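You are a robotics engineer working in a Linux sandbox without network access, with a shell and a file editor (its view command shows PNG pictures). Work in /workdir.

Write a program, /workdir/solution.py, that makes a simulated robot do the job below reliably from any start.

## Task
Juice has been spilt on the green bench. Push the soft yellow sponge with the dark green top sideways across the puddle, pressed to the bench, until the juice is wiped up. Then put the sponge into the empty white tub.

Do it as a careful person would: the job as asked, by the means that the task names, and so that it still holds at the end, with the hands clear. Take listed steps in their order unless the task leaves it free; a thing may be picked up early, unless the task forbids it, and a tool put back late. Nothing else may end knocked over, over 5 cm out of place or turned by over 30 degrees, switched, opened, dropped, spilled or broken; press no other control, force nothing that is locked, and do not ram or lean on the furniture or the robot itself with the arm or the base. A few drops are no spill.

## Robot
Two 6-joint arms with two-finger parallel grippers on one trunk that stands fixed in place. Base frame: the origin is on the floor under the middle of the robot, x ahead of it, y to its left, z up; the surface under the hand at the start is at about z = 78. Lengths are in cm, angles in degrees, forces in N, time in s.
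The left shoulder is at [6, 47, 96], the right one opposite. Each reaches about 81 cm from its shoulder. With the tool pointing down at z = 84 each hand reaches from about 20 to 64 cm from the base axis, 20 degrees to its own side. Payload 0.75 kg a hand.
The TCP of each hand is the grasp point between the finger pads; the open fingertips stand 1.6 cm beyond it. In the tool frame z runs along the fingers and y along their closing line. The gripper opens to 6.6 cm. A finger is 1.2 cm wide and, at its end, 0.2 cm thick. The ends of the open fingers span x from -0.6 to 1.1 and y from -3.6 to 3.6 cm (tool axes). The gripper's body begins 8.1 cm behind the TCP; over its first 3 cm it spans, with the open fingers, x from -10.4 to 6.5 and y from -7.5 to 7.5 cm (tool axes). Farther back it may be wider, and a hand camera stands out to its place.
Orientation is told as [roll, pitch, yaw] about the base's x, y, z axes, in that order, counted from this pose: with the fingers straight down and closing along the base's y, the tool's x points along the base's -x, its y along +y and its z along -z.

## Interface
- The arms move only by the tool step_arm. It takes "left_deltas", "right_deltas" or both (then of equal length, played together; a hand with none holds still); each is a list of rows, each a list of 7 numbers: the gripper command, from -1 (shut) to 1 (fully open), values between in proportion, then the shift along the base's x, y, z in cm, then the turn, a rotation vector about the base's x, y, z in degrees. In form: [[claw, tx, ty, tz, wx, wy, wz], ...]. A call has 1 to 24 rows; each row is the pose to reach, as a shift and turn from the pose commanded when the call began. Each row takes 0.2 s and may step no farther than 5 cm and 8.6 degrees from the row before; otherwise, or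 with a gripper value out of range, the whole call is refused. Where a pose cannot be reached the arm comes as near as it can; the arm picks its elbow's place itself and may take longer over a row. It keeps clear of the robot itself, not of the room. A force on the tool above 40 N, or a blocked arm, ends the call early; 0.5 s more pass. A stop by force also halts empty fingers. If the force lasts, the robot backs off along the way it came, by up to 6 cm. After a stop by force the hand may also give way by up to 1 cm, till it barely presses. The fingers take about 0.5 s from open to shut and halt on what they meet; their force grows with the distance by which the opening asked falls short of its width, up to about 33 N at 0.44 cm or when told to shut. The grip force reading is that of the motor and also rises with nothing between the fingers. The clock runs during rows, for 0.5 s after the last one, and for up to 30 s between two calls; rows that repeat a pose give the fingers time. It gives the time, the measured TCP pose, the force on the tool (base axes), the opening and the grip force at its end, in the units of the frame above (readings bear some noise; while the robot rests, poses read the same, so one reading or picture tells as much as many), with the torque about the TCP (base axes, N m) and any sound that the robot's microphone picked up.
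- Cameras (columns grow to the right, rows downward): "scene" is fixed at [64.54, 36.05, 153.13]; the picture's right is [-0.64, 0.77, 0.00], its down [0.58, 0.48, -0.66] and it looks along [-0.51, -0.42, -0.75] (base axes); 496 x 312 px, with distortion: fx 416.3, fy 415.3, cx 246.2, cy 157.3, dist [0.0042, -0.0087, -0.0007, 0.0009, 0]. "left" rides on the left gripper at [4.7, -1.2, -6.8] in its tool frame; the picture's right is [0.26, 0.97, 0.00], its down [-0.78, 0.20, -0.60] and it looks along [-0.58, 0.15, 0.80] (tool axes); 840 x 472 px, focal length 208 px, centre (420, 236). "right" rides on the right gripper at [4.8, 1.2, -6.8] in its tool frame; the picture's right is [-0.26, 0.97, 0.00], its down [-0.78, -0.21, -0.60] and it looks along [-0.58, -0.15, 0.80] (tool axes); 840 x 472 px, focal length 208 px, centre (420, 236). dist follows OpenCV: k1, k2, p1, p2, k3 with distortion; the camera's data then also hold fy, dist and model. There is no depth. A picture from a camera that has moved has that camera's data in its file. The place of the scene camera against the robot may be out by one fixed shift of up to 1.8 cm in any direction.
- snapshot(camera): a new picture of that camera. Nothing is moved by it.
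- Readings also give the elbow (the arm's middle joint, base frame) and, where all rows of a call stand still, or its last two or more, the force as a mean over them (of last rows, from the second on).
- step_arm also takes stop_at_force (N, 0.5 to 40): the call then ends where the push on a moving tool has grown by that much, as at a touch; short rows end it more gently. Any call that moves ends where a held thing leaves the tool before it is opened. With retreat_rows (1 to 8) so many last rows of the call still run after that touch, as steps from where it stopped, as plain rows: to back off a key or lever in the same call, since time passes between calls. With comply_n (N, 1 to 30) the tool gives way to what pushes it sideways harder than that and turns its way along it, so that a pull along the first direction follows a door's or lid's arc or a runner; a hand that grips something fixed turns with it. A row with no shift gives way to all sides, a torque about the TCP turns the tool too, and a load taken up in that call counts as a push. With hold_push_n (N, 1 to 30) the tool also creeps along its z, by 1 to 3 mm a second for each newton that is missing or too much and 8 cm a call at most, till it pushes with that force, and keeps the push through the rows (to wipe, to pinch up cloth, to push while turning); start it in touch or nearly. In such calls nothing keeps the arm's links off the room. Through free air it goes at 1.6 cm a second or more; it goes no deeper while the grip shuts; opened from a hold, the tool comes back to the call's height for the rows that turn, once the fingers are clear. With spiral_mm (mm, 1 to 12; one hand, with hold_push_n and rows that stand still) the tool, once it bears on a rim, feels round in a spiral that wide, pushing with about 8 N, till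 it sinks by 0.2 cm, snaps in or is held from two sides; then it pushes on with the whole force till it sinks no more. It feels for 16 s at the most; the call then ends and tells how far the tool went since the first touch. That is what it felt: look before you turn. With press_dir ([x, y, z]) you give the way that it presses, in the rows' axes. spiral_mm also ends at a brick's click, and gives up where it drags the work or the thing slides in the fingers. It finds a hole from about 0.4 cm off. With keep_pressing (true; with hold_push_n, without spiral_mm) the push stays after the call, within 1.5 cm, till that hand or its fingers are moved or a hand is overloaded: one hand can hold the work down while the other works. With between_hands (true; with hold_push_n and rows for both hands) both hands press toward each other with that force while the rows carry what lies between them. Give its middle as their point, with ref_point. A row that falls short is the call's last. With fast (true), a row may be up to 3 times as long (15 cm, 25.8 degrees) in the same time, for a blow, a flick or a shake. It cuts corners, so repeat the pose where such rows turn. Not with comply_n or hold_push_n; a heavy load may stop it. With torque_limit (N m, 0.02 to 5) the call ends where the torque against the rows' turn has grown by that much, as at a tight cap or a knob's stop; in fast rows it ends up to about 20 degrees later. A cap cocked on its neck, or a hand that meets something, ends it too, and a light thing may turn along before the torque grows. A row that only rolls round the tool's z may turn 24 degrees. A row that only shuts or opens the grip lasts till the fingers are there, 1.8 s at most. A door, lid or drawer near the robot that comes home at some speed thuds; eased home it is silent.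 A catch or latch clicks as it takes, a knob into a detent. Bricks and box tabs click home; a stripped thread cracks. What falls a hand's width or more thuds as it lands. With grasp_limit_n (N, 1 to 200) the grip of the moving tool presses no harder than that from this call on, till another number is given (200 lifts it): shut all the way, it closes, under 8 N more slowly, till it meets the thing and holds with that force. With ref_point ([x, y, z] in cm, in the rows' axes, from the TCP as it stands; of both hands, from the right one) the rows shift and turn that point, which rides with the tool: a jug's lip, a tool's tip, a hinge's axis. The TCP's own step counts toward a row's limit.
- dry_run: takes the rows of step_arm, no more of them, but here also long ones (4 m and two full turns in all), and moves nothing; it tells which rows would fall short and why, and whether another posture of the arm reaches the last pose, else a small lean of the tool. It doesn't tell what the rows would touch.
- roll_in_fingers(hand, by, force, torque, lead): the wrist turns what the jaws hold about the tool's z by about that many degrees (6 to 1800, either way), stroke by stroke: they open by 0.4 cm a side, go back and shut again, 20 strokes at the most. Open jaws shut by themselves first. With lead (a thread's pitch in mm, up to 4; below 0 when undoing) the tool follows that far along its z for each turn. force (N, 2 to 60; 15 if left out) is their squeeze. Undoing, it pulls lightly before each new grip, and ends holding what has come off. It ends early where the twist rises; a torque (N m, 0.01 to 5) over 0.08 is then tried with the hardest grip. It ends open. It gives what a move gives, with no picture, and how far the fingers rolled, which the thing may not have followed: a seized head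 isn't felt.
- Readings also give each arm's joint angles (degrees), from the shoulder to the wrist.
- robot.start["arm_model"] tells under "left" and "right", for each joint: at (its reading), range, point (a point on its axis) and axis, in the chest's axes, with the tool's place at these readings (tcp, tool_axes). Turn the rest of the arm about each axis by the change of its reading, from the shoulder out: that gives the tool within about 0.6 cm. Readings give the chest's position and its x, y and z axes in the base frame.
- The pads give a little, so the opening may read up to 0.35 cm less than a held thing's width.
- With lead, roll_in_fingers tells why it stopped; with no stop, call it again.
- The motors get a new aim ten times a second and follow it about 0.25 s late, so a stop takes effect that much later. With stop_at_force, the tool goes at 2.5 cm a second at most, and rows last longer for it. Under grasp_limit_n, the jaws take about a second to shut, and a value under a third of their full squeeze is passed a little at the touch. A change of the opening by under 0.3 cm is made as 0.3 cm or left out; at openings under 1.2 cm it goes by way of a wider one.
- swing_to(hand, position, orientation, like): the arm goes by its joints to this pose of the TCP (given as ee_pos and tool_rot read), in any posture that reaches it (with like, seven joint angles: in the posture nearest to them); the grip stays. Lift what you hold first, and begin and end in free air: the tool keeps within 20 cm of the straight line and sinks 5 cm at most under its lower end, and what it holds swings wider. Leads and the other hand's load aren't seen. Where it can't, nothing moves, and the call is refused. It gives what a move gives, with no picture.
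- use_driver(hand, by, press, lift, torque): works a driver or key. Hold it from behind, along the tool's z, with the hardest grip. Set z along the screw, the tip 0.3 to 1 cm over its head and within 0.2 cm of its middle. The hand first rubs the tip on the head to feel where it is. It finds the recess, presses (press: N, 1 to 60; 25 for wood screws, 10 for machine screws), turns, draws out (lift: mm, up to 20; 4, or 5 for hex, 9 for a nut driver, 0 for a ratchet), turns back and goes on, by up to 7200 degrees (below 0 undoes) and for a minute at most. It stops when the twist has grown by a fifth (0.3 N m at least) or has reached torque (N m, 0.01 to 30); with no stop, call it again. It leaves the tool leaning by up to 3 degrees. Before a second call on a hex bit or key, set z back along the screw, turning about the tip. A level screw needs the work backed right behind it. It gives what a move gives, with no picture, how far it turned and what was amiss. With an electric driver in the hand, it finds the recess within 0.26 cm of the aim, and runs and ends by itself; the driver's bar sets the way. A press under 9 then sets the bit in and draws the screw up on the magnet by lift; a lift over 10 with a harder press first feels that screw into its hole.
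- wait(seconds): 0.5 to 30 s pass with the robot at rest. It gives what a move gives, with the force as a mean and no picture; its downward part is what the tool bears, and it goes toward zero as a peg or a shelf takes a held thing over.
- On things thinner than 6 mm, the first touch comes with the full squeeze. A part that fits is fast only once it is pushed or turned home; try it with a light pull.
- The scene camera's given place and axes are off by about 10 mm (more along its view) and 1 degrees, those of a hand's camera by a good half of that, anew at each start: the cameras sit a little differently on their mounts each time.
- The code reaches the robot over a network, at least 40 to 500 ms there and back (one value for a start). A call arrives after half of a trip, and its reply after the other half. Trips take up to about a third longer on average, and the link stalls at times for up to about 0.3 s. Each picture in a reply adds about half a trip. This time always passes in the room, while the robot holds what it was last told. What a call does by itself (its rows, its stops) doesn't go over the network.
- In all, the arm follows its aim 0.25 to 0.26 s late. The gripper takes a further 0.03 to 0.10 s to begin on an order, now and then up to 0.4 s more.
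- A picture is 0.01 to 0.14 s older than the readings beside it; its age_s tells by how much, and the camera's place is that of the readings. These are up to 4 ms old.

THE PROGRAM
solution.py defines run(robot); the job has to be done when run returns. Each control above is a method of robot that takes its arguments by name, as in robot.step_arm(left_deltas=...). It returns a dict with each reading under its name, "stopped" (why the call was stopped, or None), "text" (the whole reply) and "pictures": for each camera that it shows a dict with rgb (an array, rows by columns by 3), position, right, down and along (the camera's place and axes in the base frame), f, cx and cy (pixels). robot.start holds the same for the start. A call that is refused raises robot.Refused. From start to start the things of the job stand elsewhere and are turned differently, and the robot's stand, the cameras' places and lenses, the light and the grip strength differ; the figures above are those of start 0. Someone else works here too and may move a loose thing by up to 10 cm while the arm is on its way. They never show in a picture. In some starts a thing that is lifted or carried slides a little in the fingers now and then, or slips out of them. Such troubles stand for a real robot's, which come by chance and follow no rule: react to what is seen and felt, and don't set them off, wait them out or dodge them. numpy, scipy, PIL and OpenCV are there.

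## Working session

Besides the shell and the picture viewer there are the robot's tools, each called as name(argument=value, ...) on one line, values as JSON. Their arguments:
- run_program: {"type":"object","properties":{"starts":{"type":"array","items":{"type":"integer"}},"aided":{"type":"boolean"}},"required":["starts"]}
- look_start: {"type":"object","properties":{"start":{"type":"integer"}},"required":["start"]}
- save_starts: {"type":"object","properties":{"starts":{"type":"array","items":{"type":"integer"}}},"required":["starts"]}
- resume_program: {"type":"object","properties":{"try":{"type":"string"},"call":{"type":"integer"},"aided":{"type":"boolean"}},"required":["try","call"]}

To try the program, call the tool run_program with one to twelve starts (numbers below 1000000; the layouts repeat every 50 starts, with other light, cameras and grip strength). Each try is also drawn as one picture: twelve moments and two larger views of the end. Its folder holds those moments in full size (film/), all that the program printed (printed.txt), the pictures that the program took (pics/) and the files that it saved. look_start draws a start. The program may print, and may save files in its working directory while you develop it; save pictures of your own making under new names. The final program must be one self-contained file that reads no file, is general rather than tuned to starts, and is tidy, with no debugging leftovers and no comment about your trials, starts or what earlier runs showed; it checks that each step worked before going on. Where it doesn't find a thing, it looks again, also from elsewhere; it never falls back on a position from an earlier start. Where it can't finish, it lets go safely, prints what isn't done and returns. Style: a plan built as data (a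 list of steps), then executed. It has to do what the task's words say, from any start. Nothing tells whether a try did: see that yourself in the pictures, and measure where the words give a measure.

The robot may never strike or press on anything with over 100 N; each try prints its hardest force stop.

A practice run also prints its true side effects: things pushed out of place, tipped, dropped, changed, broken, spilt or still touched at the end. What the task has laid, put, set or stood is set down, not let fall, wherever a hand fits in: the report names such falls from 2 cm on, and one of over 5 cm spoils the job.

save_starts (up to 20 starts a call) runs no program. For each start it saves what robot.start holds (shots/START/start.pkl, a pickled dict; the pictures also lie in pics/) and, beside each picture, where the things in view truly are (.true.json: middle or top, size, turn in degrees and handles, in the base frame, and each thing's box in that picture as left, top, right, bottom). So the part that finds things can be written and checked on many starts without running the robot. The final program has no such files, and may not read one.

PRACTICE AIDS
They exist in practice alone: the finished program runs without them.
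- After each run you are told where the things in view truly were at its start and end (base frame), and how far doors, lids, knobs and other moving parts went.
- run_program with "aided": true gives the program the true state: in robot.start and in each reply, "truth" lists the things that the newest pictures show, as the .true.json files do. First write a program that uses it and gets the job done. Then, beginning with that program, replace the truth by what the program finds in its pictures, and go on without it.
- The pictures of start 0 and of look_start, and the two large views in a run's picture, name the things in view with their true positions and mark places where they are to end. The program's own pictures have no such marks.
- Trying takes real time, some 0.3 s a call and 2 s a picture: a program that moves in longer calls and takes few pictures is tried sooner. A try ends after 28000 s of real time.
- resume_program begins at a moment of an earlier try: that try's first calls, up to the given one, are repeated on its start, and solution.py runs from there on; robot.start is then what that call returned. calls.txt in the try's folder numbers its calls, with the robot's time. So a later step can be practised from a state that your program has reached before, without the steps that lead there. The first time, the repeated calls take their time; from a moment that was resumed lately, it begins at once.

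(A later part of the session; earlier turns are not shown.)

View /workdir/dev/m0.png

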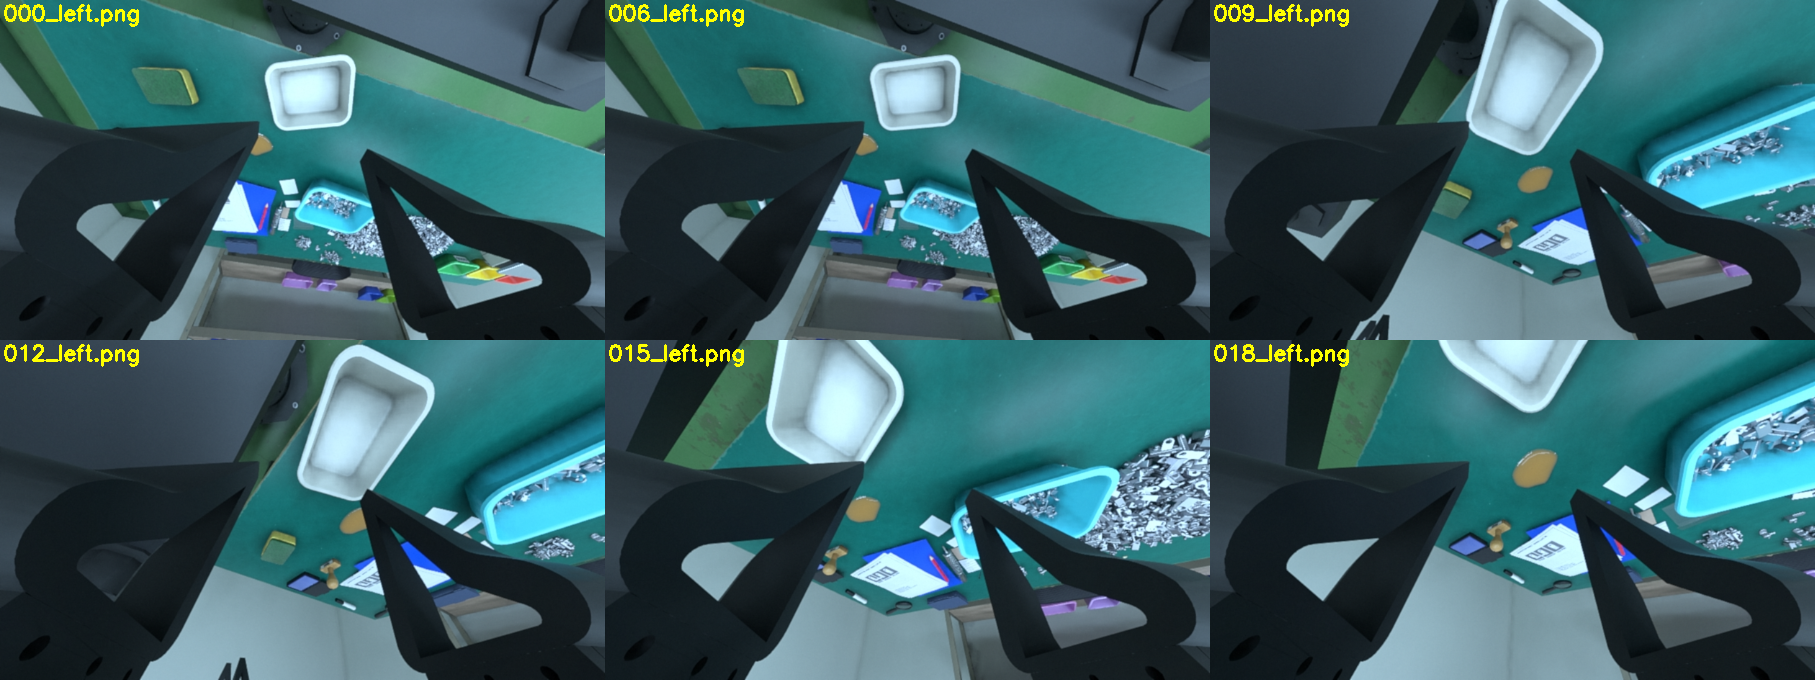

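```bash
cd /workdir; cat src/a_see.py
```

```text
"""Wipe the spilt juice up with the sponge, then put the sponge into the white tub.

The right hand takes the sponge, wipes, and sets it down. Once the bench is seen to be dry, the hand
that reaches the tub takes the sponge there. Lengths are in cm, angles in degrees.
"""
from dataclasses import dataclass

import cv2
import numpy as np
from scipy.ndimage import distance_transform_edt, map_coordinates
from scipy.optimize import least_squares
from scipy.spatial.transform import Rotation

BENCH_Z = 78.0
CELL = 0.5                      # raster over the part of the bench that the arms can work on
GRID = np.stack(np.meshgrid(np.arange(12, 72, CELL), np.arange(-56, 56, CELL), indexing="ij"), -1)

FINGER_TIP = 1.6                # how far the fingertips stand beyond the TCP
FULL_OPENING = 6.6
TOOL_DOWN = np.diag([-1.0, 1.0, -1.0])


class Trouble(Exception):
    """A step did not work."""


class OutOfReach(Trouble):
    """The hand cannot get to the sponge."""


# ---------------------------------------------------------------- geometry

def unit(vector):
    return vector / np.linalg.norm(vector)


def heading(yaw):
    return np.array([np.cos(np.radians(yaw)), np.sin(np.radians(yaw))])


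def bearing(vector):
    return np.degrees(np.arctan2(vector[1], vector[0]))


def wrap(angle, period=360.0):
    return (angle + period / 2) % period - period / 2


def turn(rotation_vector):
    return Rotation.from_rotvec(rotation_vector, degrees=True).as_matrix()


def turn_between(first, second):
    return Rotation.from_matrix(second @ first.T).as_rotvec(degrees=True)


def make_pose(xy, z, yaw, lean=0.0, roll=0.0):
    """A hand pose. Lean tips the fingers toward the yaw's heading, roll about that heading."""
    return np.array([xy[0], xy[1], z, yaw, lean, roll], float)


def at_height(pose, z):
    return make_pose(pose[:2], z, *pose[3:])


def frame(yaw):
    """The directions along and across this heading."""
    return np.array([heading(yaw), heading(yaw + 90)])


def shifted(pose, along, across=0.0):
    return make_pose(pose[:2] + np.array([along, across]) @ frame(pose[3]), *pose[2:])


def tool_axes(pose):
    return Rotation.from_euler("ZXY", [pose[3], pose[5], -pose[4]], degrees=True).as_matrix() @ TOOL_DOWN


def tip_pose(xy, height, yaw, lean, roll=0.0, finger=0):
    """The pose that puts a fingertip (-1 or 1), or the point between them (0), at this height over the bench."""
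    pose = make_pose(xy, BENCH_Z + height, yaw, lean, roll)
    pose[:3] -= tool_axes(pose) @ [0, finger * FULL_OPENING / 2, FINGER_TIP]
    return pose


def cell_values(raster, points):
    """The values of a raster on GRID at bench points."""
    index = (np.asarray(points) - GRID[0, 0]) / CELL
    return map_coordinates(raster, [index[..., 0], index[..., 1]], order=1)


@dataclass(frozen=True)
class Shape:
    """A thing whose outline from above is a rounded rectangle."""
    name: str
    length: float
    width: float
    corner: float
    top: float                  # height of the outline over the bench
    skirt: float                # how far the outline's colour reaches down the sides
    band: float                 # and how far inward

    def distance(self, points, xy, yaw):
        """Signed distance of points from the outline, below 0 inside."""
        over = np.abs((points - xy) @ frame(yaw).T) - [self.length / 2 - self.corner, self.width / 2 - self.corner]
        return np.linalg.norm(over.clip(0), axis=-1) + over.max(-1).clip(None, 0) - self.corner


SPONGE = Shape("sponge", 9.4, 6.4, 0.8, 3.2, 0.2, 3.3)
UPTURNED = Shape("upturned sponge", 9.4, 6.4, 0.8, 3.2, 2.3, 3.3)
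TUB = Shape("white tub", 16.6, 12.55, 2.6, 5.45, 0.6, 1.7)


@dataclass
class Sighting:
    """Where a thing was seen, and what its outline tells about the hand that saw it."""
    shape: Shape
    xy: np.ndarray
    yaw: float
    coverage: float             # share of the outline that was seen
    tilt: np.ndarray
    rise: float

    @property
    def whole(self):
        return self.coverage > 0.55

    def agrees(self, other, distance, angle):
        return np.linalg.norm(self.xy - other.xy) < distance and abs(wrap(self.yaw - other.yaw, 180)) < angle


# ---------------------------------------------------------------- seeing

def grow(mask, pixels):
    return cv2.dilate(np.uint8(mask), np.ones((2 * pixels + 1,) * 2, np.uint8)) > 0


def without_specks(mask):
    return cv2.morphologyEx(np.uint8(mask), cv2.MORPH_OPEN, np.ones((3, 3), np.uint8)) > 0


def contours(mask):
    return [c[:, 0] for c in cv2.findContours(np.uint8(mask), cv2.RETR_EXTERNAL, cv2.CHAIN_APPROX_NONE)[0]]


def balanced(rgb):
    """The picture, smoothed, and with the colour cast taken off that the room's pale things show."""
    smooth = cv2.GaussianBlur(np.float32(rgb) / 255, (0, 0), 0.8)
    tints = smooth / smooth[..., 1:2].clip(0.01)
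    pale = (np.abs(tints - [1, 1, 0.94]) < 0.13).all(-1) & (smooth[..., 1] > 0.35) & (smooth.max(-1) < 0.95)
    return np.float32(smooth * [0.97, 1, 0.97] / np.median(tints[pale], 0)) if pale.sum() > 1000 else smooth


class View:
    """One picture, sorted into colours that are judged against the bench's own."""

    def __init__(self, picture, hand=None):
        self.hand = hand
        self.focal = np.array([picture["f"], picture.get("fy", picture["f"])])
        self.centre = np.array([picture["cx"], picture["cy"]])
        self.position = np.array(picture["position"], float)
        self.axes = np.array([picture["right"], picture["down"], picture["along"]]).T
        if hand:
            self.tcp, self.tool = hand.read_tool()
        hue, self.saturation, self.value = cv2.split(cv2.cvtColor(balanced(picture["rgb"]), cv2.COLOR_RGB2HSV))
        teal = (hue > 150) & (hue < 185) & (self.saturation > 0.4) & (self.value > 0.15)
        bench_hue, bench_value = (np.median(hue[teal]), np.median(self.value[teal])) if teal.any() else (172, 0.4)
        light = self.value / bench_value
        coloured = self.saturation * light > 0.12
        self.robot = ~coloured & (light < 1.1)
        self.black = ~coloured & (light < 0.62)
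        self.bench = coloured & (hue > bench_hue - 19) & (hue < bench_hue + 14) & (light < 1.9)
        self.green = without_specks(coloured & (hue > bench_hue - 54) & (hue <= bench_hue - 19))
        self.yellow = coloured & (hue >= 43) & (hue < 75) & (self.saturation > 0.3)
        self.orange = (hue > 15) & (hue < 43) & (self.saturation > 0.25) & (light > 0.6)
        self.floor = coloured & (hue >= 75) & (hue <= bench_hue - 54)
        self.white = (self.saturation < np.where(self.floor | self.green, 0.15, 0.27)) & (light > 1.2) & ~self.bench

    def camera(self, tilt=None, rise=None):
        """The camera's true place and axes, given the errors of the hand that carries it."""
        if not self.hand:
            return self.position, self.axes
        error = self.hand.error(self.tcp, tilt)
        arm = self.position + self.tool @ self.hand.mount - self.tcp
        return self.tcp + [0, 0, self.hand.rise if rise is None else rise] + error @ arm, error @ self.axes

    def on_plane(self, pixels, height, tilt=None, rise=None):
        """Where the pixels' rays meet the plane at this height over the bench, and how far off."""
        position, axes = self.camera(tilt, rise)
        rays = np.c_[(pixels - self.centre) / self.focal, np.ones(len(pixels))] @ axes.T
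        depth = (BENCH_Z + height - position[2]) / np.minimum(rays[:, 2], -1e-3)
        return position[:2] + depth[:, None] * rays[:, :2], depth

    def from_above(self, mask, height=0.0):
        """A mask redrawn on GRID, as if all of it lay at this height over the bench."""
        position, axes = self.camera()
        local = (np.dstack([GRID, np.full(GRID.shape[:2], BENCH_Z + height)]) - position) @ axes
        pixels = np.float32(self.centre + self.focal * local[..., :2] / np.maximum(local[..., 2:], 1e-3))
        pixels[local[..., 2] < 1] = -9
        return cv2.remap(np.float32(mask), pixels.clip(-9, 9999), None, cv2.INTER_LINEAR)

    def area(self, mask, height, zone):
        """The cm² of a mask that lie, at this height, within a zone of GRID."""
        return self.from_above(mask, height)[zone].sum() * CELL ** 2

    def find(self, shape):
        """The tub, or the sponge whichever side up."""
        return self.outline(shape) or (self.outline(UPTURNED) if shape is SPONGE else None)

    def outline(self, shape, expected=None):
        """A shape is matched roughly from above, unless its place and yaw are given, and then fitted."""
        body, beside = {SPONGE: (self.green, self.bench | self.yellow | self.white),
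                        UPTURNED: (without_specks(self.yellow), self.bench | self.green | self.white),
                        TUB: (self.white, self.bench)}[shape]
        camera, _ = self.camera()
        steep = np.linalg.norm(GRID - camera[:2], axis=-1) < 2.3 * (camera[2] - BENCH_Z - shape.top)
        evidence = self.from_above(body, shape.top) - self.from_above(beside & ~body, shape.top)
        rough = expected or self.match(evidence * steep, shape)
        if rough is None or not body.any():
            return None
        behind = beside if shape is SPONGE else beside | self.floor
        usable = grow(without_specks(behind & ~body), 3) & ~grow(without_specks(self.black), 3)
        usable[:2] = usable[-2:] = usable[:, :2] = usable[:, -2:] = False
        edge = np.concatenate(contours(body))
        return self.fit(edge[usable[edge[:, 1], edge[:, 0]]], shape, *rough)

    @staticmethod
    def match(evidence, shape):
        """The place and yaw at which the evidence is for the thing inside its outline, against it around."""
        span = int(np.hypot(shape.length, shape.width) / 2 / CELL) + 4
        offsets = CELL * (np.indices((2 * span + 1,) * 2).transpose(1, 2, 0) - span)
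        best, rough = 0.2, None
        for yaw in range(0, 180, 9):
            distance = shape.distance(offsets, np.zeros(2), yaw)
            inside, around = (distance < -0.2) & (distance > -shape.band), (distance > 0.4) & (distance < 2.0)
            scores = []
            for zone, sign in ((inside, 1), (around, -1)):
                vote = sign * evidence
                scores.append(cv2.filter2D(np.where(vote > 0, vote, 2 * vote), -1, np.float32(zone / zone.sum()),
                                           borderType=cv2.BORDER_CONSTANT))
            score = np.minimum((scores[0] + scores[1]) / 2, 2 * np.minimum(*scores))
            if score.max() > best:
                best, rough = score.max(), (GRID.reshape(-1, 2)[score.argmax()], float(yaw))
        return rough

    def fit(self, edge, shape, xy, yaw):
        """Fit the outline to edge pixels; its known size also tells the hand's tilt and height."""
        known = np.r_[self.hand.tilt, self.hand.rise] if self.hand else np.zeros(3)
        doubt = self.hand.doubt if self.hand else np.ones(3)

        def misses(guess, pixels):
            layers = []
            for height in (shape.top, shape.top - shape.skirt):
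                points, depth = self.on_plane(pixels, height, guess[3:5], guess[5])
                layers.append(shape.distance(points, guess[:2], guess[2]) * self.focal[0] / depth)
            return np.minimum(*layers) + 0.5

        def cost(guess, pixels, scale):
            miss = misses(guess, pixels)
            tempered = np.sign(miss) * scale * np.sqrt(np.log1p((miss / scale) ** 2))
            return np.r_[tempered * np.sqrt(60 / len(pixels)), (guess[3:] - known) / doubt]

        guess = np.r_[xy, yaw, known]
        for gate, scale in ((1.5, 4.0), (0.6, 1.2)):
            points, _ = self.on_plane(edge, shape.top, guess[3:5], guess[5])
            near = edge[np.abs(shape.distance(points, guess[:2], guess[2])) < gate]
            if len(near) < 25:
                return None
            guess = least_squares(cost, guess, args=(near[::1 + len(near) // 250], scale), max_nfev=25).x
        points, _ = self.on_plane(near[np.abs(misses(guess, near)) < 2], shape.top, guess[3:5], guess[5])
        sectors = 10 * np.unique(wrap(bearing((points - guess[:2]).T) - guess[2]) // 10) + 5
        on_ends = np.abs(wrap(sectors, 180)) < 40
        if len(sectors) < 12 or min(on_ends.sum(), (~on_ends).sum()) < 3:   # it takes an end and a side to place it
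            return None
        return Sighting(shape, guess[:2], guess[2], len(sectors) / 36, guess[3:5], guess[5])

    def juice(self):
        """The orange patches on the bench, largest first."""
        patches = []
        for contour in contours(cv2.morphologyEx(np.uint8(self.orange), cv2.MORPH_CLOSE, np.ones((5, 5), np.uint8))):
            outline, _ = self.on_plane(contour, 0.1)
            if len(contour) < 6 or (outline < GRID[0, 0]).any() or (outline > GRID[-1, -1]).any():
                continue
            filled = cv2.fillPoly(np.zeros(self.orange.shape, np.uint8), [contour], 1)
            core = (cv2.erode(filled, np.ones((3, 3), np.uint8)) > 0) & (self.saturation > 0.4)
            low, middle, high = np.percentile(self.value[core], [10, 50, 90]) if core.any() else (0, 1, 1)
            hidden = grow(filled, 3) & self.black
            whole = not hidden.any() and not (filled[[0, -1]].any() or filled[:, [0, -1]].any())
            patches.append(Patch(outline, cv2.contourArea(np.float32(outline)), high - low < 0.27 * middle, whole))
        return sorted(patches, key=lambda patch: -patch.area)

    def puddle(self):
        return next((patch for patch in self.juice() if patch.smooth and patch.area > 5), None)

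    def mount_shift(self):
        """How far the camera sits from its given place, told by the open fingertips, or None."""
        corners = np.array([[0.6, side * FULL_OPENING / 2, FINGER_TIP] for side in (-1, 1)])

        def project(points, shift):
            local = ((np.asarray(points) - shift) @ self.tool.T + self.tcp - self.position) @ self.axes
            return self.centre + self.focal * local[:, :2] / local[:, 2:]

        seen = []
        for corner in corners:
            rim = [0.3, 0.7 * np.sign(corner[1]), -1]
            tip, on_end, on_rim = project([corner, corner - [1, 0, 0], corner + rim], np.zeros(3))
            end, rim = unit(on_end - tip), unit(on_rim - tip)
            window = cv2.circle(np.zeros(self.black.shape, np.uint8), tuple(int(c) for c in tip), 60, 1, -1)
            blobs = contours(without_specks(window & self.black))
            if not blobs:
                return None
            finger = max(blobs, key=cv2.contourArea)
            tip = finger[np.argmin(finger @ (end + rim))]
            lines = [self.dark_edge(tip, end, -rim, np.arange(2, 12)), self.dark_edge(tip, rim, -end, np.arange(4, 26))]
            seen.append(np.linalg.lstsq(*map(np.array, zip(*lines)), rcond=None)[0])
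        result = least_squares(lambda shift: (project(corners, shift) - seen).ravel(), np.zeros(3))
        return result.x if np.abs(result.fun).max() < 2 and np.abs(result.x).max() < 2 else None

    def dark_edge(self, start, along, outward, steps):
        """The line (normal, offset) at which a finger's edge gives way to the lighter background."""
        across = np.arange(-6, 6.1, 0.5)
        for _ in range(2):
            normal = np.array([-along[1], along[0]])
            normal *= np.sign(normal @ outward)
            samples = start + steps[:, None, None] * along + across[None, :, None] * normal
            rising = np.diff(map_coordinates(self.value, [samples[..., 1], samples[..., 0]], order=1))
            weight = (rising - 0.6 * rising.max(1, keepdims=True)).clip(0) + 1e-9
            offsets = weight @ (across[1:] - 0.25) / weight.sum(1)
            slope, offset = np.polyfit(steps, offsets, 1) if len(steps) > 15 else (0, np.median(offsets))
            start, along = start + offset * normal, unit(along + slope * normal)
        return normal, normal @ start


@dataclass
class Patch:
    """An orange patch on the bench."""
    outline: np.ndarray
    area: float
    smooth: bool                # evenly lit, as a liquid is and wood is not
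    whole: bool                 # not cut by the picture's border or a finger

    @property
    def xy(self):
        return (self.outline.min(0) + self.outline.max(0)) / 2
```

```bash
cd /workdir; cat src/b_move.py src/c_job.py
```

```text
# ---------------------------------------------------------------- moving

JOINTS = [0, 1, 3, 4, 5, 6]     # the readings' third joint is fixed
SLACK = np.array([0.15, 0.8, 0.45, 0.3, 0.3, 0.2])   # how far friction keeps each joint behind its aim
WRIST_LENGTH = 20.0
WRIST_REACH = 58.0              # from the shoulder, with the elbow still bent
CAMERA_PLACE = np.array([4.8, 0.0, -6.8])
LEANS = np.arange(0.0, 39.0, 2.0)
LOOK_Z = BENCH_Z + 20
TRAVEL_Z = BENCH_Z + 12         # the open fingers pass over the things on the bench
MOST_ROWS = 20
PRESS = dict(hold_push_n=5.0, press_dir=[0, 0, -1])
PRESS_DEPTH = 1.5               # an aim this far under the hand presses about as hard
FIRST_DOUBT, LATER_DOUBT = np.array([4.0, 4.0, 0.6]), np.array([1.5, 1.5, 0.3])   # of a hand's tilt and height


class Hand:
    """One arm. It is sent to true poses; what it has learnt about its own errors is taken off."""

    def __init__(self, robot, side, readings):
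        self.robot, self.side, self.readings = robot, side, readings
        model, chest = robot.start["arm_model"][side], np.array(robot.start["chest position"])
        self.model_angles = np.array(model["at"])[JOINTS]
        self.model_points = np.array(model["point"])[JOINTS] + chest
        self.model_axes = np.array(model["axis"])[JOINTS]
        self.model_tool = np.array(model["tcp"]) + chest, np.array(model["tool_axes"]).T
        self.shoulder = self.model_points[1]
        self.opening = FULL_OPENING
        self.drag = np.zeros(6)                 # the side, -1 to 1, on which each joint's slack is taken up
        self.mount, self.mount_shifts = np.zeros(3), []
        self.tilt, self.rise, self.doubt = np.zeros(2), 0.0, FIRST_DOUBT
        self.view(robot.start["pictures"][side])

    def read(self, name):
        return self.readings[f"{self.side}_{name}"]

    def read_tool(self):
        axes = Rotation.from_euler("xyz", self.read("tool_rot"), degrees=True).as_matrix() @ TOOL_DOWN
        return np.array(self.read("ee_pos")), axes

    def azimuth(self, point):
        return bearing(point[:2] - self.shoulder[:2])

    def error(self, point, tilt=None):
        """The turn from the read to the true tool. It goes round with the arm."""
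        tilt, azimuth = self.tilt if tilt is None else tilt, self.azimuth(point)
        return turn(np.r_[tilt[0] * heading(azimuth) + tilt[1] * heading(azimuth + 90), 0])

    @property
    def pose(self):
        tcp, axes = self.read_tool()
        yaw, roll, pitch = Rotation.from_matrix(self.error(tcp) @ axes @ TOOL_DOWN).as_euler("ZXY", degrees=True)
        return make_pose(tcp, tcp[2] + self.rise, self.azimuth(tcp) + wrap(yaw - self.azimuth(tcp)), -pitch, roll)

    @property
    def holds(self):
        return self.opening < FULL_OPENING and self.read("gripper_force") > 1.0

    def reaches(self, pose, spare=0.0):
        lean, roll = heading(pose[4]), heading(pose[5])
        fingers = np.r_[lean[1] * heading(pose[3]) + lean[0] * roll[1] * heading(pose[3] + 90), -lean[0] * roll[0]]
        wrist = pose[:3] - WRIST_LENGTH * fingers
        return np.linalg.norm(wrist - self.shoulder) < WRIST_REACH - spare

    def pose_along(self, xy, z, yaw, leans=LEANS, spare=0.0):
        """The most upright pose within reach that heads outward along the line of this yaw, or None."""
        yaw = self.azimuth(xy) + wrap(yaw - self.azimuth(xy), 180)
        poses = (make_pose(xy, z, yaw, lean) for lean in leans)
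        return next((pose for pose in poses if self.reaches(pose, spare)), None)

    def pose_to_see(self, xy, z=LOOK_Z):
        """A pose from which this bench point shows clear of the fingers, or None."""
        yaw = self.azimuth(xy)
        for lean in LEANS:
            camera = tool_axes(make_pose(xy, z, yaw, lean)) @ CAMERA_PLACE
            ahead = (z + camera[2] - BENCH_Z) * np.tan(np.radians(lean + 8))
            pose = make_pose(xy - camera[:2] - ahead * heading(yaw), z, yaw, lean)
            if self.reaches(pose):
                return pose
        return None

    def view(self, picture=None):
        view = View(picture or self.robot.snapshot(camera=self.side)["pictures"][self.side], self)
        if self.opening == FULL_OPENING and view.tcp[2] > BENCH_Z + 6 and len(self.mount_shifts) < 7:
            shift = view.mount_shift()
            if shift is not None:
                self.mount_shifts.append(shift)
                self.mount = np.median(self.mount_shifts, 0)
        return view

    def learn(self, sighting):
        """Take over the tilt and height errors from a thing whose outline was well seen."""
        change = np.r_[sighting.tilt - self.tilt, sighting.rise - self.rise]
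        if (np.abs(change) < 2 * self.doubt).all():
            self.tilt, self.rise, self.doubt = sighting.tilt, sighting.rise, LATER_DOUBT
        else:
            self.doubt = FIRST_DOUBT

    def kinematics(self, angles):
        """The tool's place and axes at these joint angles, and its Jacobian per degree."""
        axes, origin, joints = np.eye(3), np.zeros(3), []
        for point, axis, change in zip(self.model_points, self.model_axes, angles - self.model_angles):
            joints.append((axes @ point + origin, axes @ axis))
            turned = axes @ turn(axis * change)
            axes, origin = turned, origin + (axes - turned) @ point
        tcp = axes @ self.model_tool[0] + origin
        points, directions = map(np.array, zip(*joints))
        return tcp, axes @ self.model_tool[1], np.c_[np.radians(np.cross(directions, tcp - points)), directions].T

    def joints_for(self, tcp, axes, angles):
        weight = np.array([1, 1, 1, 0.35, 0.35, 0.35])
        for _ in range(4):
            at, at_axes, jacobian = self.kinematics(angles)
            weighted, miss = weight[:, None] * jacobian, weight * np.r_[tcp - at, turn_between(at_axes, axes)]
            angles = angles + np.linalg.solve(weighted.T @ weighted + 1e-3 * np.eye(6), weighted.T @ miss)
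        return angles, jacobian

    def aims(self, poses, in_air):
        """What to command for the poses. In free air, each aim leads the joints by their slack."""
        angles, aims = np.array(self.read("joint angles"))[JOINTS], []
        for pose in poses:
            tcp, axes = pose[:3] - [0, 0, self.rise], self.error(pose).T @ tool_axes(pose)
            reached, jacobian = self.joints_for(tcp, axes, angles)
            if aims and in_air:
                self.drag += (np.sign(reached - angles) - self.drag) * np.minimum(1, np.abs(reached - angles) / 0.3)
            angles, lead = reached, jacobian @ (SLACK * self.drag)
            aim = tcp + lead[:3], turn(lead[3:]) @ axes
            if aims:
                shift, swing = aim[0] - aims[-1][0], turn_between(aims[-1][1], aim[1])
                if np.linalg.norm(shift) > 4.9 or np.linalg.norm(swing) > 8.5:
                    aims.append((aim[0] - shift / 2, turn(-swing / 2) @ aim[1]))
            aims.append(aim)
        return aims

    def attempt(self, waypoints, step, in_air, **options):
        """Go through the poses, by rows of at most this step. Returns the way that is left after a stop."""
        poses = [self.pose]
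        for goal in waypoints:
            change = goal - poses[-1]
            rows = max(np.linalg.norm(change[:3]) / step, np.linalg.norm(change[3:]) / min(7, 4 * step))
            poses += list(np.linspace(poses[-1], goal, max(1, int(np.ceil(rows))) + 1)[1:])
        aims = self.aims(poses, in_air)
        batches = (aims[first:first + 1 + MOST_ROWS] for first in range(0, len(aims) - 1, MOST_ROWS))
        if all(self.send([np.r_[tcp - start[0], turn_between(start[1], axes)] for tcp, axes in rest], **options)
               for start, *rest in batches):
            return []
        if not self.holds:
            raise Trouble(f"the sponge slipped out of the {self.side} hand")
        passed = np.linalg.norm((np.array(poses) - self.pose) * [1, 1, 1, 0.2, 0.2, 0.2], axis=1).argmin()
        return poses[passed + 1:] or poses[-1:]

    def follow(self, waypoints, step=3.0, in_air=True):
        for _ in range(7):
            waypoints = self.attempt(waypoints, step, in_air)
            if not waypoints:
                return
        raise Trouble(f"the sponge keeps sliding in the {self.side} hand")

    def go(self, pose, tolerance=1.5, step=3.0, via=()):
        self.follow([*via, pose], step)
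        for _ in range(2):
            if np.linalg.norm(self.pose[:3] - pose[:3]) > tolerance:
                self.follow([pose], step)
        if np.linalg.norm(self.pose[:3] - pose[:3]) > tolerance + 1.5:
            raise Trouble(f"the {self.side} hand did not get where it was sent")

    def glide(self, pose):
        """Go slowly and in short legs, each of which makes up for what the one before has strayed."""
        start = self.pose
        for share in (0.15, 0.35, 0.65, 1.0):
            self.follow([start + share * (pose - start)], step=0.6)

    def scrub(self, waypoints):
        """Go through the poses pressed to the bench. A stop takes the push off; aiming low restores it at once.
        Friction holds the soft arm back, so at the end the command runs on by what is missing, and then returns."""
        left = self.attempt(waypoints, 1.0, False, **PRESS)
        if left:
            self.follow([at_height(pose, self.pose[2] - PRESS_DEPTH) for pose in left], 1.0, in_air=False)
        missing = waypoints[-1][:2] - self.pose[:2]
        missing *= 4.0 / max(4.0, np.linalg.norm(missing))
        self.send([np.r_[share * missing, np.zeros(4)] for share in (0.3, 0.6, 0.9, 0.9, 0.9, 0.45, 0)], **PRESS)

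    def above(self, pose, z):
        """The pose at this height, drawn toward the shoulder as far as the reach demands."""
        pose = at_height(pose, z)
        while not self.reaches(pose, -1.0):
            pose[:2] -= 0.5 * heading(self.azimuth(pose))
        return pose

    def lift(self, z, step=2.0):
        self.go(self.above(self.pose, z), step=step)

    def travel(self, pose, tolerance=1.5):
        """Go to a pose over the things on the bench."""
        here = self.pose
        far = np.linalg.norm(pose[:2] - here[:2]) > 3 or abs(pose[3] - here[3]) > 20
        self.go(pose, tolerance, via=[self.above(end, TRAVEL_Z) for end in (here, pose) if far and end[2] < TRAVEL_Z])

    def set_opening(self, opening):
        """On the soft sponge, the opening sets the squeeze."""
        openings = np.linspace(self.opening, opening, 4)[1:]
        self.opening = opening
        for _ in range(3):
            if self.send([np.zeros(6)] * len(openings), openings):
                return
            openings = [opening] * 2

    def send(self, moves, openings=None, **options):
        """Run the rows. False if they ended because the sponge gave in the fingers, which it may do without leaving."""
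        openings = [self.opening] * len(moves) if openings is None else openings
        rows = [[float(2 * opening / FULL_OPENING - 1), *map(float, move)] for opening, move in zip(openings, moves)]
        try:
            reply = self.robot.step_arm(**{f"{self.side}_deltas": rows}, **options)
        except self.robot.Refused as refusal:
            raise Trouble(f"a move was refused ({refusal})") from refusal
        self.readings.update(reply)
        if reply["stopped"]:
            self.drag[:] = 0
            if "held thing" not in reply["stopped"]:
                raise Trouble(f"a move was stopped ({reply['stopped']})")
        return not reply["stopped"]
# ---------------------------------------------------------------- the bench

# In tool axes: the flanks of the open fingers, the near edge of the gripper's body, and the camera.
HAND_OUTLINE = np.array([[0, side * (4.0 + 0.42 * back), FINGER_TIP - back] for side in (-1, 1) for back in range(10)]
                        + [[6.5, across, -8.1] for across in (-7.5, -4, 4, 7.5)] + [[6.5, 0, -5.5]])


def convex_cover(points):
    """The cells of GRID within the convex hull of bench points."""
    cells = np.int32(np.round((points - GRID[0, 0]) / CELL))[:, ::-1]
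    return cv2.fillConvexPoly(np.zeros(GRID.shape[:2], np.uint8), cv2.convexHull(cells), 1) > 0


def signed_distances(taken):
    return CELL * (distance_transform_edt(~taken) - distance_transform_edt(taken))


class BenchMap:
    """Which parts of the bench have been seen to be free."""

    def __init__(self):
        self.bare, self.spill, self.tub = np.zeros((3, *GRID.shape[:2]), bool)
        self.distances = self.clearances = np.zeros(self.bare.shape)
        self.blur = np.full(self.bare.shape, np.inf)    # how far a tilt of the camera displaces each cell, per radian

    def add_view(self, view):
        """Each cell is judged by the latest view that saw it nearly as well as any did."""
        camera, _ = view.camera()
        height, aside = camera[2] - BENCH_Z, np.linalg.norm(GRID - camera[:2], axis=-1)
        blur = height + aside ** 2 / height
        bare = view.from_above(view.bench) > 0.5
        veiled = grow(view.robot | view.green | view.yellow, 4)
        taken = without_specks(view.from_above(~view.bench & ~veiled) > 0.5)
        judged = (aside < min(24, 1.4 * height)) & (bare | taken) & (blur < 1.2 * self.blur)
        self.bare[judged] = bare[judged]
        self.blur[judged] = np.minimum(self.blur, blur)[judged]
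        self.measure()

    def add_thing(self, shape, seen):
        """The sponge stands on free bench. The tub is drawn in, since its walls mirror the bench's colour."""
        distance = shape.distance(GRID, seen.xy, seen.yaw)
        if shape is SPONGE:
            self.bare |= distance < 1.5
        else:
            self.tub = distance < 0.5
        self.measure()

    def add_spill(self, outline):
        self.spill |= grow(convex_cover(outline), 3)
        self.measure()

    def measure(self):
        """The sponge must keep to the bench; the hand may also stand out over its near edge."""
        taken = without_specks(~without_specks(self.bare | self.spill))
        extent = convex_cover(GRID[~taken]) if not taken.all() else ~taken
        off_edge = (extent.cumsum(0) < 3) & extent.any(0)
        self.distances = signed_distances(taken | self.tub)
        self.clearances = signed_distances(taken & ~off_edge | self.tub)

    def room(self, points):
        """How far the points are from the bench's edge and from anything on it."""
        return cell_values(self.distances, points)

    def room_for_sponge(self, points, yaw, flanks=()):
        """The same for the sponge, and places that far to its sides, with the TCP at the points."""
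        outline = [(along, across) for along in (-4.3, -2, 2, 4.3) for across in (-3, 0, 3)]
        outline += [(0, flank) for flank in flanks]
        return self.room(np.asarray(points)[..., None, :] + np.array(outline) @ frame(yaw)).min(-1)

    def room_for_hand(self, pose):
        """How far the low parts of the open hand are from anything on the bench."""
        points = pose[:3] + HAND_OUTLINE @ tool_axes(pose).T
< truncated lines 294-505 >
... = max((-1, 1), key=merit)
        stages = [finger_beside(hover, side, *stage) for stage in ENTRY]
        self.held_at = finger_beside(hover, side, ENTRY[-1][0], GRIP_DEPTH, 0)
        hand.go(stages[0], 0.6)
        for stage in stages[1:]:
            hand.follow([stage], step=0.4)
        if self.misses_sponge(hand):
            raise Trouble("the fingers did not get round the sponge")
        hand.go(self.held_at, 0.4, step=0.5)
        self.held_at = hand.pose
        print("DBG held_at", self.held_at, hand.tilt, hand.rise)
        hand.set_opening(GRIP_OPENING)
        self.check_held(hand)
        hand.lift(self.held_at[2] + CARRY_LIFT)
        self.check_held(hand)

    def misses_sponge(self, hand):
        """Whether the sponge is seen to be tipped, or not to lie midway between the open fingers."""
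        here = hand.pose
        seen = hand.view().outline(self.seen[SPONGE].shape, (shifted(here, GRIP_SETBACK)[:2], here[3]))
        print("DBG entry", seen and (frame(here[3]) @ (seen.xy - here[:2]), seen.coverage, seen.rise - hand.rise, wrap(seen.yaw - here[3], 180)))
        return bool(seen) and (abs(seen.rise - hand.rise) > 0.75
                               or abs((seen.xy - here[:2]) @ heading(here[3] + 90)) > 0.65)

    def is_past_sponge(self, hand):
        view, here = hand.view(), hand.pose
        between = (np.abs((GRID - here[:2]) @ frame(here[3]).T) < [0.75, 2.0]).all(-1)
        print("DBG between", view.area(view.green, SPONGE.top, between))
        return view.area(view.green, SPONGE.top, between) < 1.5

    def square_to_sponge(self, hand):
        """A sponge that lies askew jams between the open fingers. They turn to it while the bench holds it."""
        z = hand.pose[2]
        for _ in range(4):
            here, seen = hand.pose, hand.view().find(SPONGE)
            skew = wrap(seen.yaw - here[3], 180) if seen else 0.0
            print("DBG skew", skew)
            if not 7 < abs(skew) < 40:
                return
            hand.follow([make_pose(here[:2], z - 0.7, here[3] + skew, *here[4:])], step=0.6)

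    def slide_off(self, hand, z, stages):
        """The sponge clings to fingers that rise beside it, so they leave it lengthwise. True if they are seen to."""
        start = hand.pose
        for back, raised in stages:
            hand.glide(at_height(shifted(start, -back), z + raised))
            if self.is_past_sponge(hand):
                return True
        return False

    def feel_for_sponge(self, hand):
        """Lift the open fingers and shut them. They stay shut if the sponge has come along."""
        if hand.opening < FULL_OPENING:
            hand.set_opening(FULL_OPENING)
        if hand.pose[2] < HOVER_Z - 0.5:
            hand.lift(HOVER_Z, step=0.8)
        hand.set_opening(GRIP_OPENING)
        if not hand.holds:
            hand.set_opening(FULL_OPENING)

    def let_go(self, hand, on_bench=False):
        hand.set_opening(FULL_OPENING)
        z = hand.pose[2]
        if on_bench:
            self.square_to_sponge(hand)
        if z > HOVER_Z - 1.5 or not self.slide_off(hand, z, SLIDES_ON_BENCH if on_bench else SLIDES_IN_TUB):
            self.feel_for_sponge(hand)
        if hand.holds:
            raise Trouble(f"the sponge clings to the {hand.side} hand")
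        hand.lift(max(z, HOVER_Z + 1), step=0.8)

    def carry_low(self, hand, pose):
        """Take the sponge over a pose on the bench, by a way on which it could not fall far."""
        here, tub = hand.pose, self.seen[TUB]
        at_tub = TUB.distance(here[:2], tub.xy, tub.yaw) < 0 or here[2] > self.held_at[2] + TUB.top
        start, goal = (hand.above(end, self.held_at[2] + (TUB_LIFT if at_tub else CARRY_LIFT)) for end in (here, pose))
        way = (start + goal) / 2
        way[:2] = self.bench.detour(start[:2], goal[:2])
        hand.go(goal, 1.0, step=2.0, via=[start, hand.above(way, way[2])])
        self.check_held(hand)

    def set_down(self, hand, pose):
        self.carry_low(hand, pose)
        hand.go(at_height(pose, self.held_at[2] + 0.1), 0.6, step=0.8)
        self.note(SPONGE, Sighting(SPONGE, shifted(pose, GRIP_SETBACK)[:2], pose[3], 0.0, hand.tilt, hand.rise))
        self.let_go(hand, on_bench=True)

    def relay_merit(self, mine, theirs):
        """How good a place is for one hand to leave the sponge at and another to take it from."""
        leaving = min(self.bench.room_for_hand(shifted(mine, -back)) for back in (0, SLIDE_OFF))
        entering = max(self.room_to_enter(theirs, side) for side in (-1, 1))
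        lying = self.bench.room_for_sponge(theirs[:2], theirs[3]) + 0.5
        hiding = max(0, 12 - np.linalg.norm(theirs[:2] - self.site)) if self.site is not None else 0
        crowding = sum(max(0, 2.5 - room) ** 2 for room in (leaving, entering, lying))
        return -0.4 * crowding - (theirs[4] / 14) ** 2 - 0.1 * (mine[4] - self.held_at[4]) - 0.3 * hiding

    def hand_over(self, hand, taker):
        """Set the sponge down beside the puddle's place, where the taker can get it upright and with room to spare."""
        spots = GRID[::3, ::3].reshape(-1, 2)
        spots = spots[(self.bench.room(spots) > 3) & (np.linalg.norm(spots - self.middle, axis=1) < 20)]
        options = []
        for yaw in range(0, 180, 15):
            for xy in spots[self.bench.room_for_sponge(spots, yaw) > 0]:
                mine = hand.pose_along(xy, self.held_at[2], yaw, self.held_at[4] + LEANS[:5:2], spare=2.0)
                theirs = None if mine is None else taker.pose_along(xy, HOVER_Z, yaw, GRIP_LEANS[::2], spare=2.5)
                if theirs is not None:
                    mine = shifted(mine, -GRIP_SETBACK)
                    twist = abs(mine[3] - hand.azimuth(xy)) + abs(theirs[3] - taker.azimuth(xy))
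                    options.append((self.relay_merit(mine, theirs) - 0.003 * twist, mine, theirs))
        if not options:
            raise Trouble("there is no free place that both hands reach")
        print("DBG relay", max(options, key=lambda option: option[0]))
        self.set_down(hand, max(options, key=lambda option: option[0])[1])

    # wiping

    @staticmethod
    def lean_to_reach(hand, points, yaw, least=0.0):
        """The smallest lean with which the hand gets the sponge to all these bench points."""
        farthest = points[np.linalg.norm(points - hand.shoulder[:2], axis=1).argmax()]
        pose = hand.pose_along(farthest, BENCH_Z + SPONGE.top - GRIP_DEPTH + FINGER_TIP, yaw, LEANS[LEANS >= least])
        return LEANS[-1] if pose is None else pose[4]

    def lanes(self, hand, yaw):
        """Lines of points across the juice, each with its lean: through the middle, then from far to near."""
        spread = self.juice @ frame(yaw).T
        low, high = spread.min(0), spread.max(0)
        reach = max(1.0, (high[0] - low[0]) / 2 - 1.8)
        across = np.arange(low[1] - RUN_OUT, high[1] + RUN_OUT, CELL)
        least = self.held_at[4] - 1
        for offset in (0.0, *np.linspace(reach, -reach, 1 + int(np.ceil(reach / 2.5)))):
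            lane = np.c_[np.full(len(across), (low[0] + high[0]) / 2 + offset - GRIP_SETBACK), across] @ frame(yaw)
            tipped = self.lean_to_reach(hand, lane, yaw, least) - self.held_at[4]
            lane += 0.1 * tipped * heading(yaw)         # a sponge that is tipped up bears on its near part
            yield lane, self.lean_to_reach(hand, lane, yaw, least)

    def wipe(self, hand):
        """Press the sponge on the bench beside the juice and push it across, to and fro."""
        yaw, z = hand.azimuth(self.juice.mean(0)), self.held_at[2]
        lanes = list(self.lanes(hand, yaw))
        lane, lean = lanes[0]
        self.watch_tub()
        ends = self.bench.free_stretch(lane, yaw, hand.opening)
        run_up = np.linalg.norm(ends - lane.mean(0), axis=1)
        start = make_pose(ends[int(run_up[1] > run_up[0] + 1)], z, yaw, lean)
        self.carry_low(hand, start)
        self.look(hand)
        hand.go(start, 1.0, step=0.8)
        hand.send([np.zeros(6)] * 6, **PRESS)
        for lane, lean in lanes:
            self.watch_tub()
            here, ends = hand.pose, self.bench.free_stretch(lane, yaw, hand.opening)
            ends = sorted(ends, key=lambda end: np.linalg.norm(end - here[:2]))
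            print("DBG stroke", np.array(ends).ravel(), yaw, lean)
            hand.scrub([make_pose(end, here[2], yaw, lean) for end in ends])
            self.check_held(hand)
        hand.lift(z + CARRY_LIFT)

    # putting away

    def share_out(self):
        """The right hand takes the sponge to the tub if it easily can, otherwise the left one."""
        self.watch_tub()
        tub = self.seen[TUB]
        easy = self.hands["right"].pose_along(tub.xy, TRAVEL_Z, tub.yaw, LEANS[:4], spare=2.5) is not None
        stowing, idle = ("right", "left") if easy else ("left", "right")
        self.roles.update(stowing=self.hands[stowing], idle=self.hands[idle])

    def over_tub(self, hand):
        """The pose in which the fingers are to open in the tub."""
        tub = self.seen[TUB]
        pose = hand.pose_along(tub.xy, TRAVEL_Z, tub.yaw, LEANS[LEANS > self.held_at[4] - 5])
        if pose is None:
            raise Trouble(f"the tub is too far for the {hand.side} hand")
        return tip_pose(tub.xy, TIPS_IN_TUB, pose[3], pose[4])

    def put_in_tub(self, hand):
        """Hold the sponge over the tub until that is seen to stand still, then lower it in."""
        clear = self.held_at[2] + TUB_LIFT
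        hand.lift(clear)
        vantage = 0
        for _ in range(12):
            along, across = TUB_VANTAGES[vantage % len(TUB_VANTAGES)]
            pose = self.over_tub(hand)
            pose = shifted(pose, along - 0.12 * pose[4], across * np.sign(hand.shoulder[1]))
            hand.go(hand.above(pose, clear), 1.0, step=2.0)
            self.check_held(hand)
            before, view = self.seen[TUB], hand.view()
            seen = view.outline(TUB) or view.outline(TUB, (before.xy, before.yaw))
            print("DBG tub", vantage, seen and (seen.xy, seen.yaw, seen.coverage))
            if not seen:
                vantage += 1
                continue
            self.note(TUB, seen)
            if seen.agrees(before, 0.8, 6):
                break
            if not seen.agrees(before, 3, 20):
                vantage = 0
        else:
            raise Trouble("the tub was not seen to stand still")
        pose = self.over_tub(hand)
        hand.go(at_height(pose, clear - 0.5), 0.5, step=1.0)
        hand.go(pose, 0.4, step=0.8)
        self.note(SPONGE, Sighting(SPONGE, pose[:2], pose[3], 0.0, hand.tilt, hand.rise))
        self.let_go(hand)

    def park(self, hand):
        """Wait to the side, abreast of the tub, so that the fingers do not hide it."""
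        x = np.clip(self.seen[TUB].xy[0] - 1, 30, 42) if TUB in self.seen else self.middle[0]
        hand.travel(make_pose([x, 0.66 * hand.shoulder[1]], LOOK_Z + 4, 0), 2.5)

    def put_back(self, hand):
        """Set down what the hand holds, or what clings to its open fingers."""
        if not hand.holds:
            self.feel_for_sponge(hand)
        if hand.holds:
            self.set_down(hand, self.held_at)

    def free_hands(self):
        """Leave both hands open, empty and clear of the bench."""
        for hand in self.hands.values():
            for release in (self.put_back, self.put_back, self.put_back, self.let_go):
                try:
                    release(hand)
                    break
                except Trouble as trouble:
                    print(f"While freeing the {hand.side} hand, {trouble}.")


# ---------------------------------------------------------------- the plan

@dataclass(frozen=True)
class Step:
    name: str
    action: object
    hands: tuple                # sides or roles
    again_from: str = None      # the step to go back to if this one fails, if not itself
    needed: object = None       # a test of whether there is anything to do


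RETAKE, RESTOW = "find the sponge", "choose the hand for the tub"
PLAN = [
    Step("gauge the right hand on the sponge", Job.find_sponge, ("right",)),
    Step("clear the right hand", Job.park, ("right",)),
    Step("find the tub", Job.find_tub, ("left",)),
    Step("clear the left hand", Job.park, ("left",)),
    Step("look for free bench", Job.survey_middle, ("right",)),
    Step("find the juice", Job.find_juice, ("right",)),
    Step(RETAKE, Job.find_sponge, ("right",)),
    Step("take the sponge", Job.take_to_wipe, ("right",), RETAKE),
    Step("wipe the juice up", Job.wipe, ("right",), RETAKE),
    Step("see which hand is to take over", Job.share_out, (), RETAKE),
    Step("set the sponge down", Job.hand_over, ("right", "stowing"), RETAKE),
    Step("check that the bench is dry", Job.check_dry, ("right",), RETAKE),
    Step(RESTOW, Job.share_out, ()),
    Step("clear the other hand", Job.park, ("idle",), RESTOW),
    Step("look into the tub", Job.look_into_tub, ("stowing",), RESTOW),
    Step("find the sponge again", Job.find_sponge, ("stowing",), RESTOW, Job.sponge_is_out),
    Step("take the sponge up", Job.take_sponge, ("stowing",), RESTOW, Job.sponge_is_out),
    Step("put the sponge into the tub", Job.put_in_tub, ("stowing",), RESTOW, Job.sponge_is_out),
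    Step("check that the sponge is in the tub", Job.check_stowed, ("stowing",), RESTOW),
    Step("withdraw", Job.park, ("stowing",)),
]
SETBACKS = 10


def fetch_plan(side, again_from):
    """The other hand brings the sponge within reach of the hand on this side."""
    other = "left" if side == "right" else "right"
    return [
        Step("make way", Job.park, (side,), again_from),
        Step("find the sponge with the other hand", Job.find_sponge, (other,), again_from),
        Step("take the sponge with the other hand", Job.take_sponge, (other,), again_from),
        Step("bring the sponge within reach", Job.hand_over, (other, side), again_from),
        Step("make way again", Job.park, (other,), again_from),
    ]


def run(robot):
    job, steps, setbacks = Job(robot), list(PLAN), 0
    while steps:
        step = steps[0]
        hands = [job.roles[role] for role in step.hands]
        try:
            if not step.needed or step.needed(job):
                print("DBG step", step.name)
                step.action(job, *hands)
            steps.pop(0)
        except Trouble as trouble:
            print(f"Could not {step.name}: {trouble}.")
            job.free_hands()
            setbacks += 1
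            if setbacks > SETBACKS:
                print("Giving up. Not done: " + "; ".join(each.name for each in steps) + ".")
                return
            again_from = step.again_from or step.name
            steps = PLAN[[each.name for each in PLAN].index(again_from):]
            if isinstance(trouble, OutOfReach):
                steps = fetch_plan(hands[0].side, again_from) + steps
    print("The juice is wiped up and the sponge is in the tub.")
```

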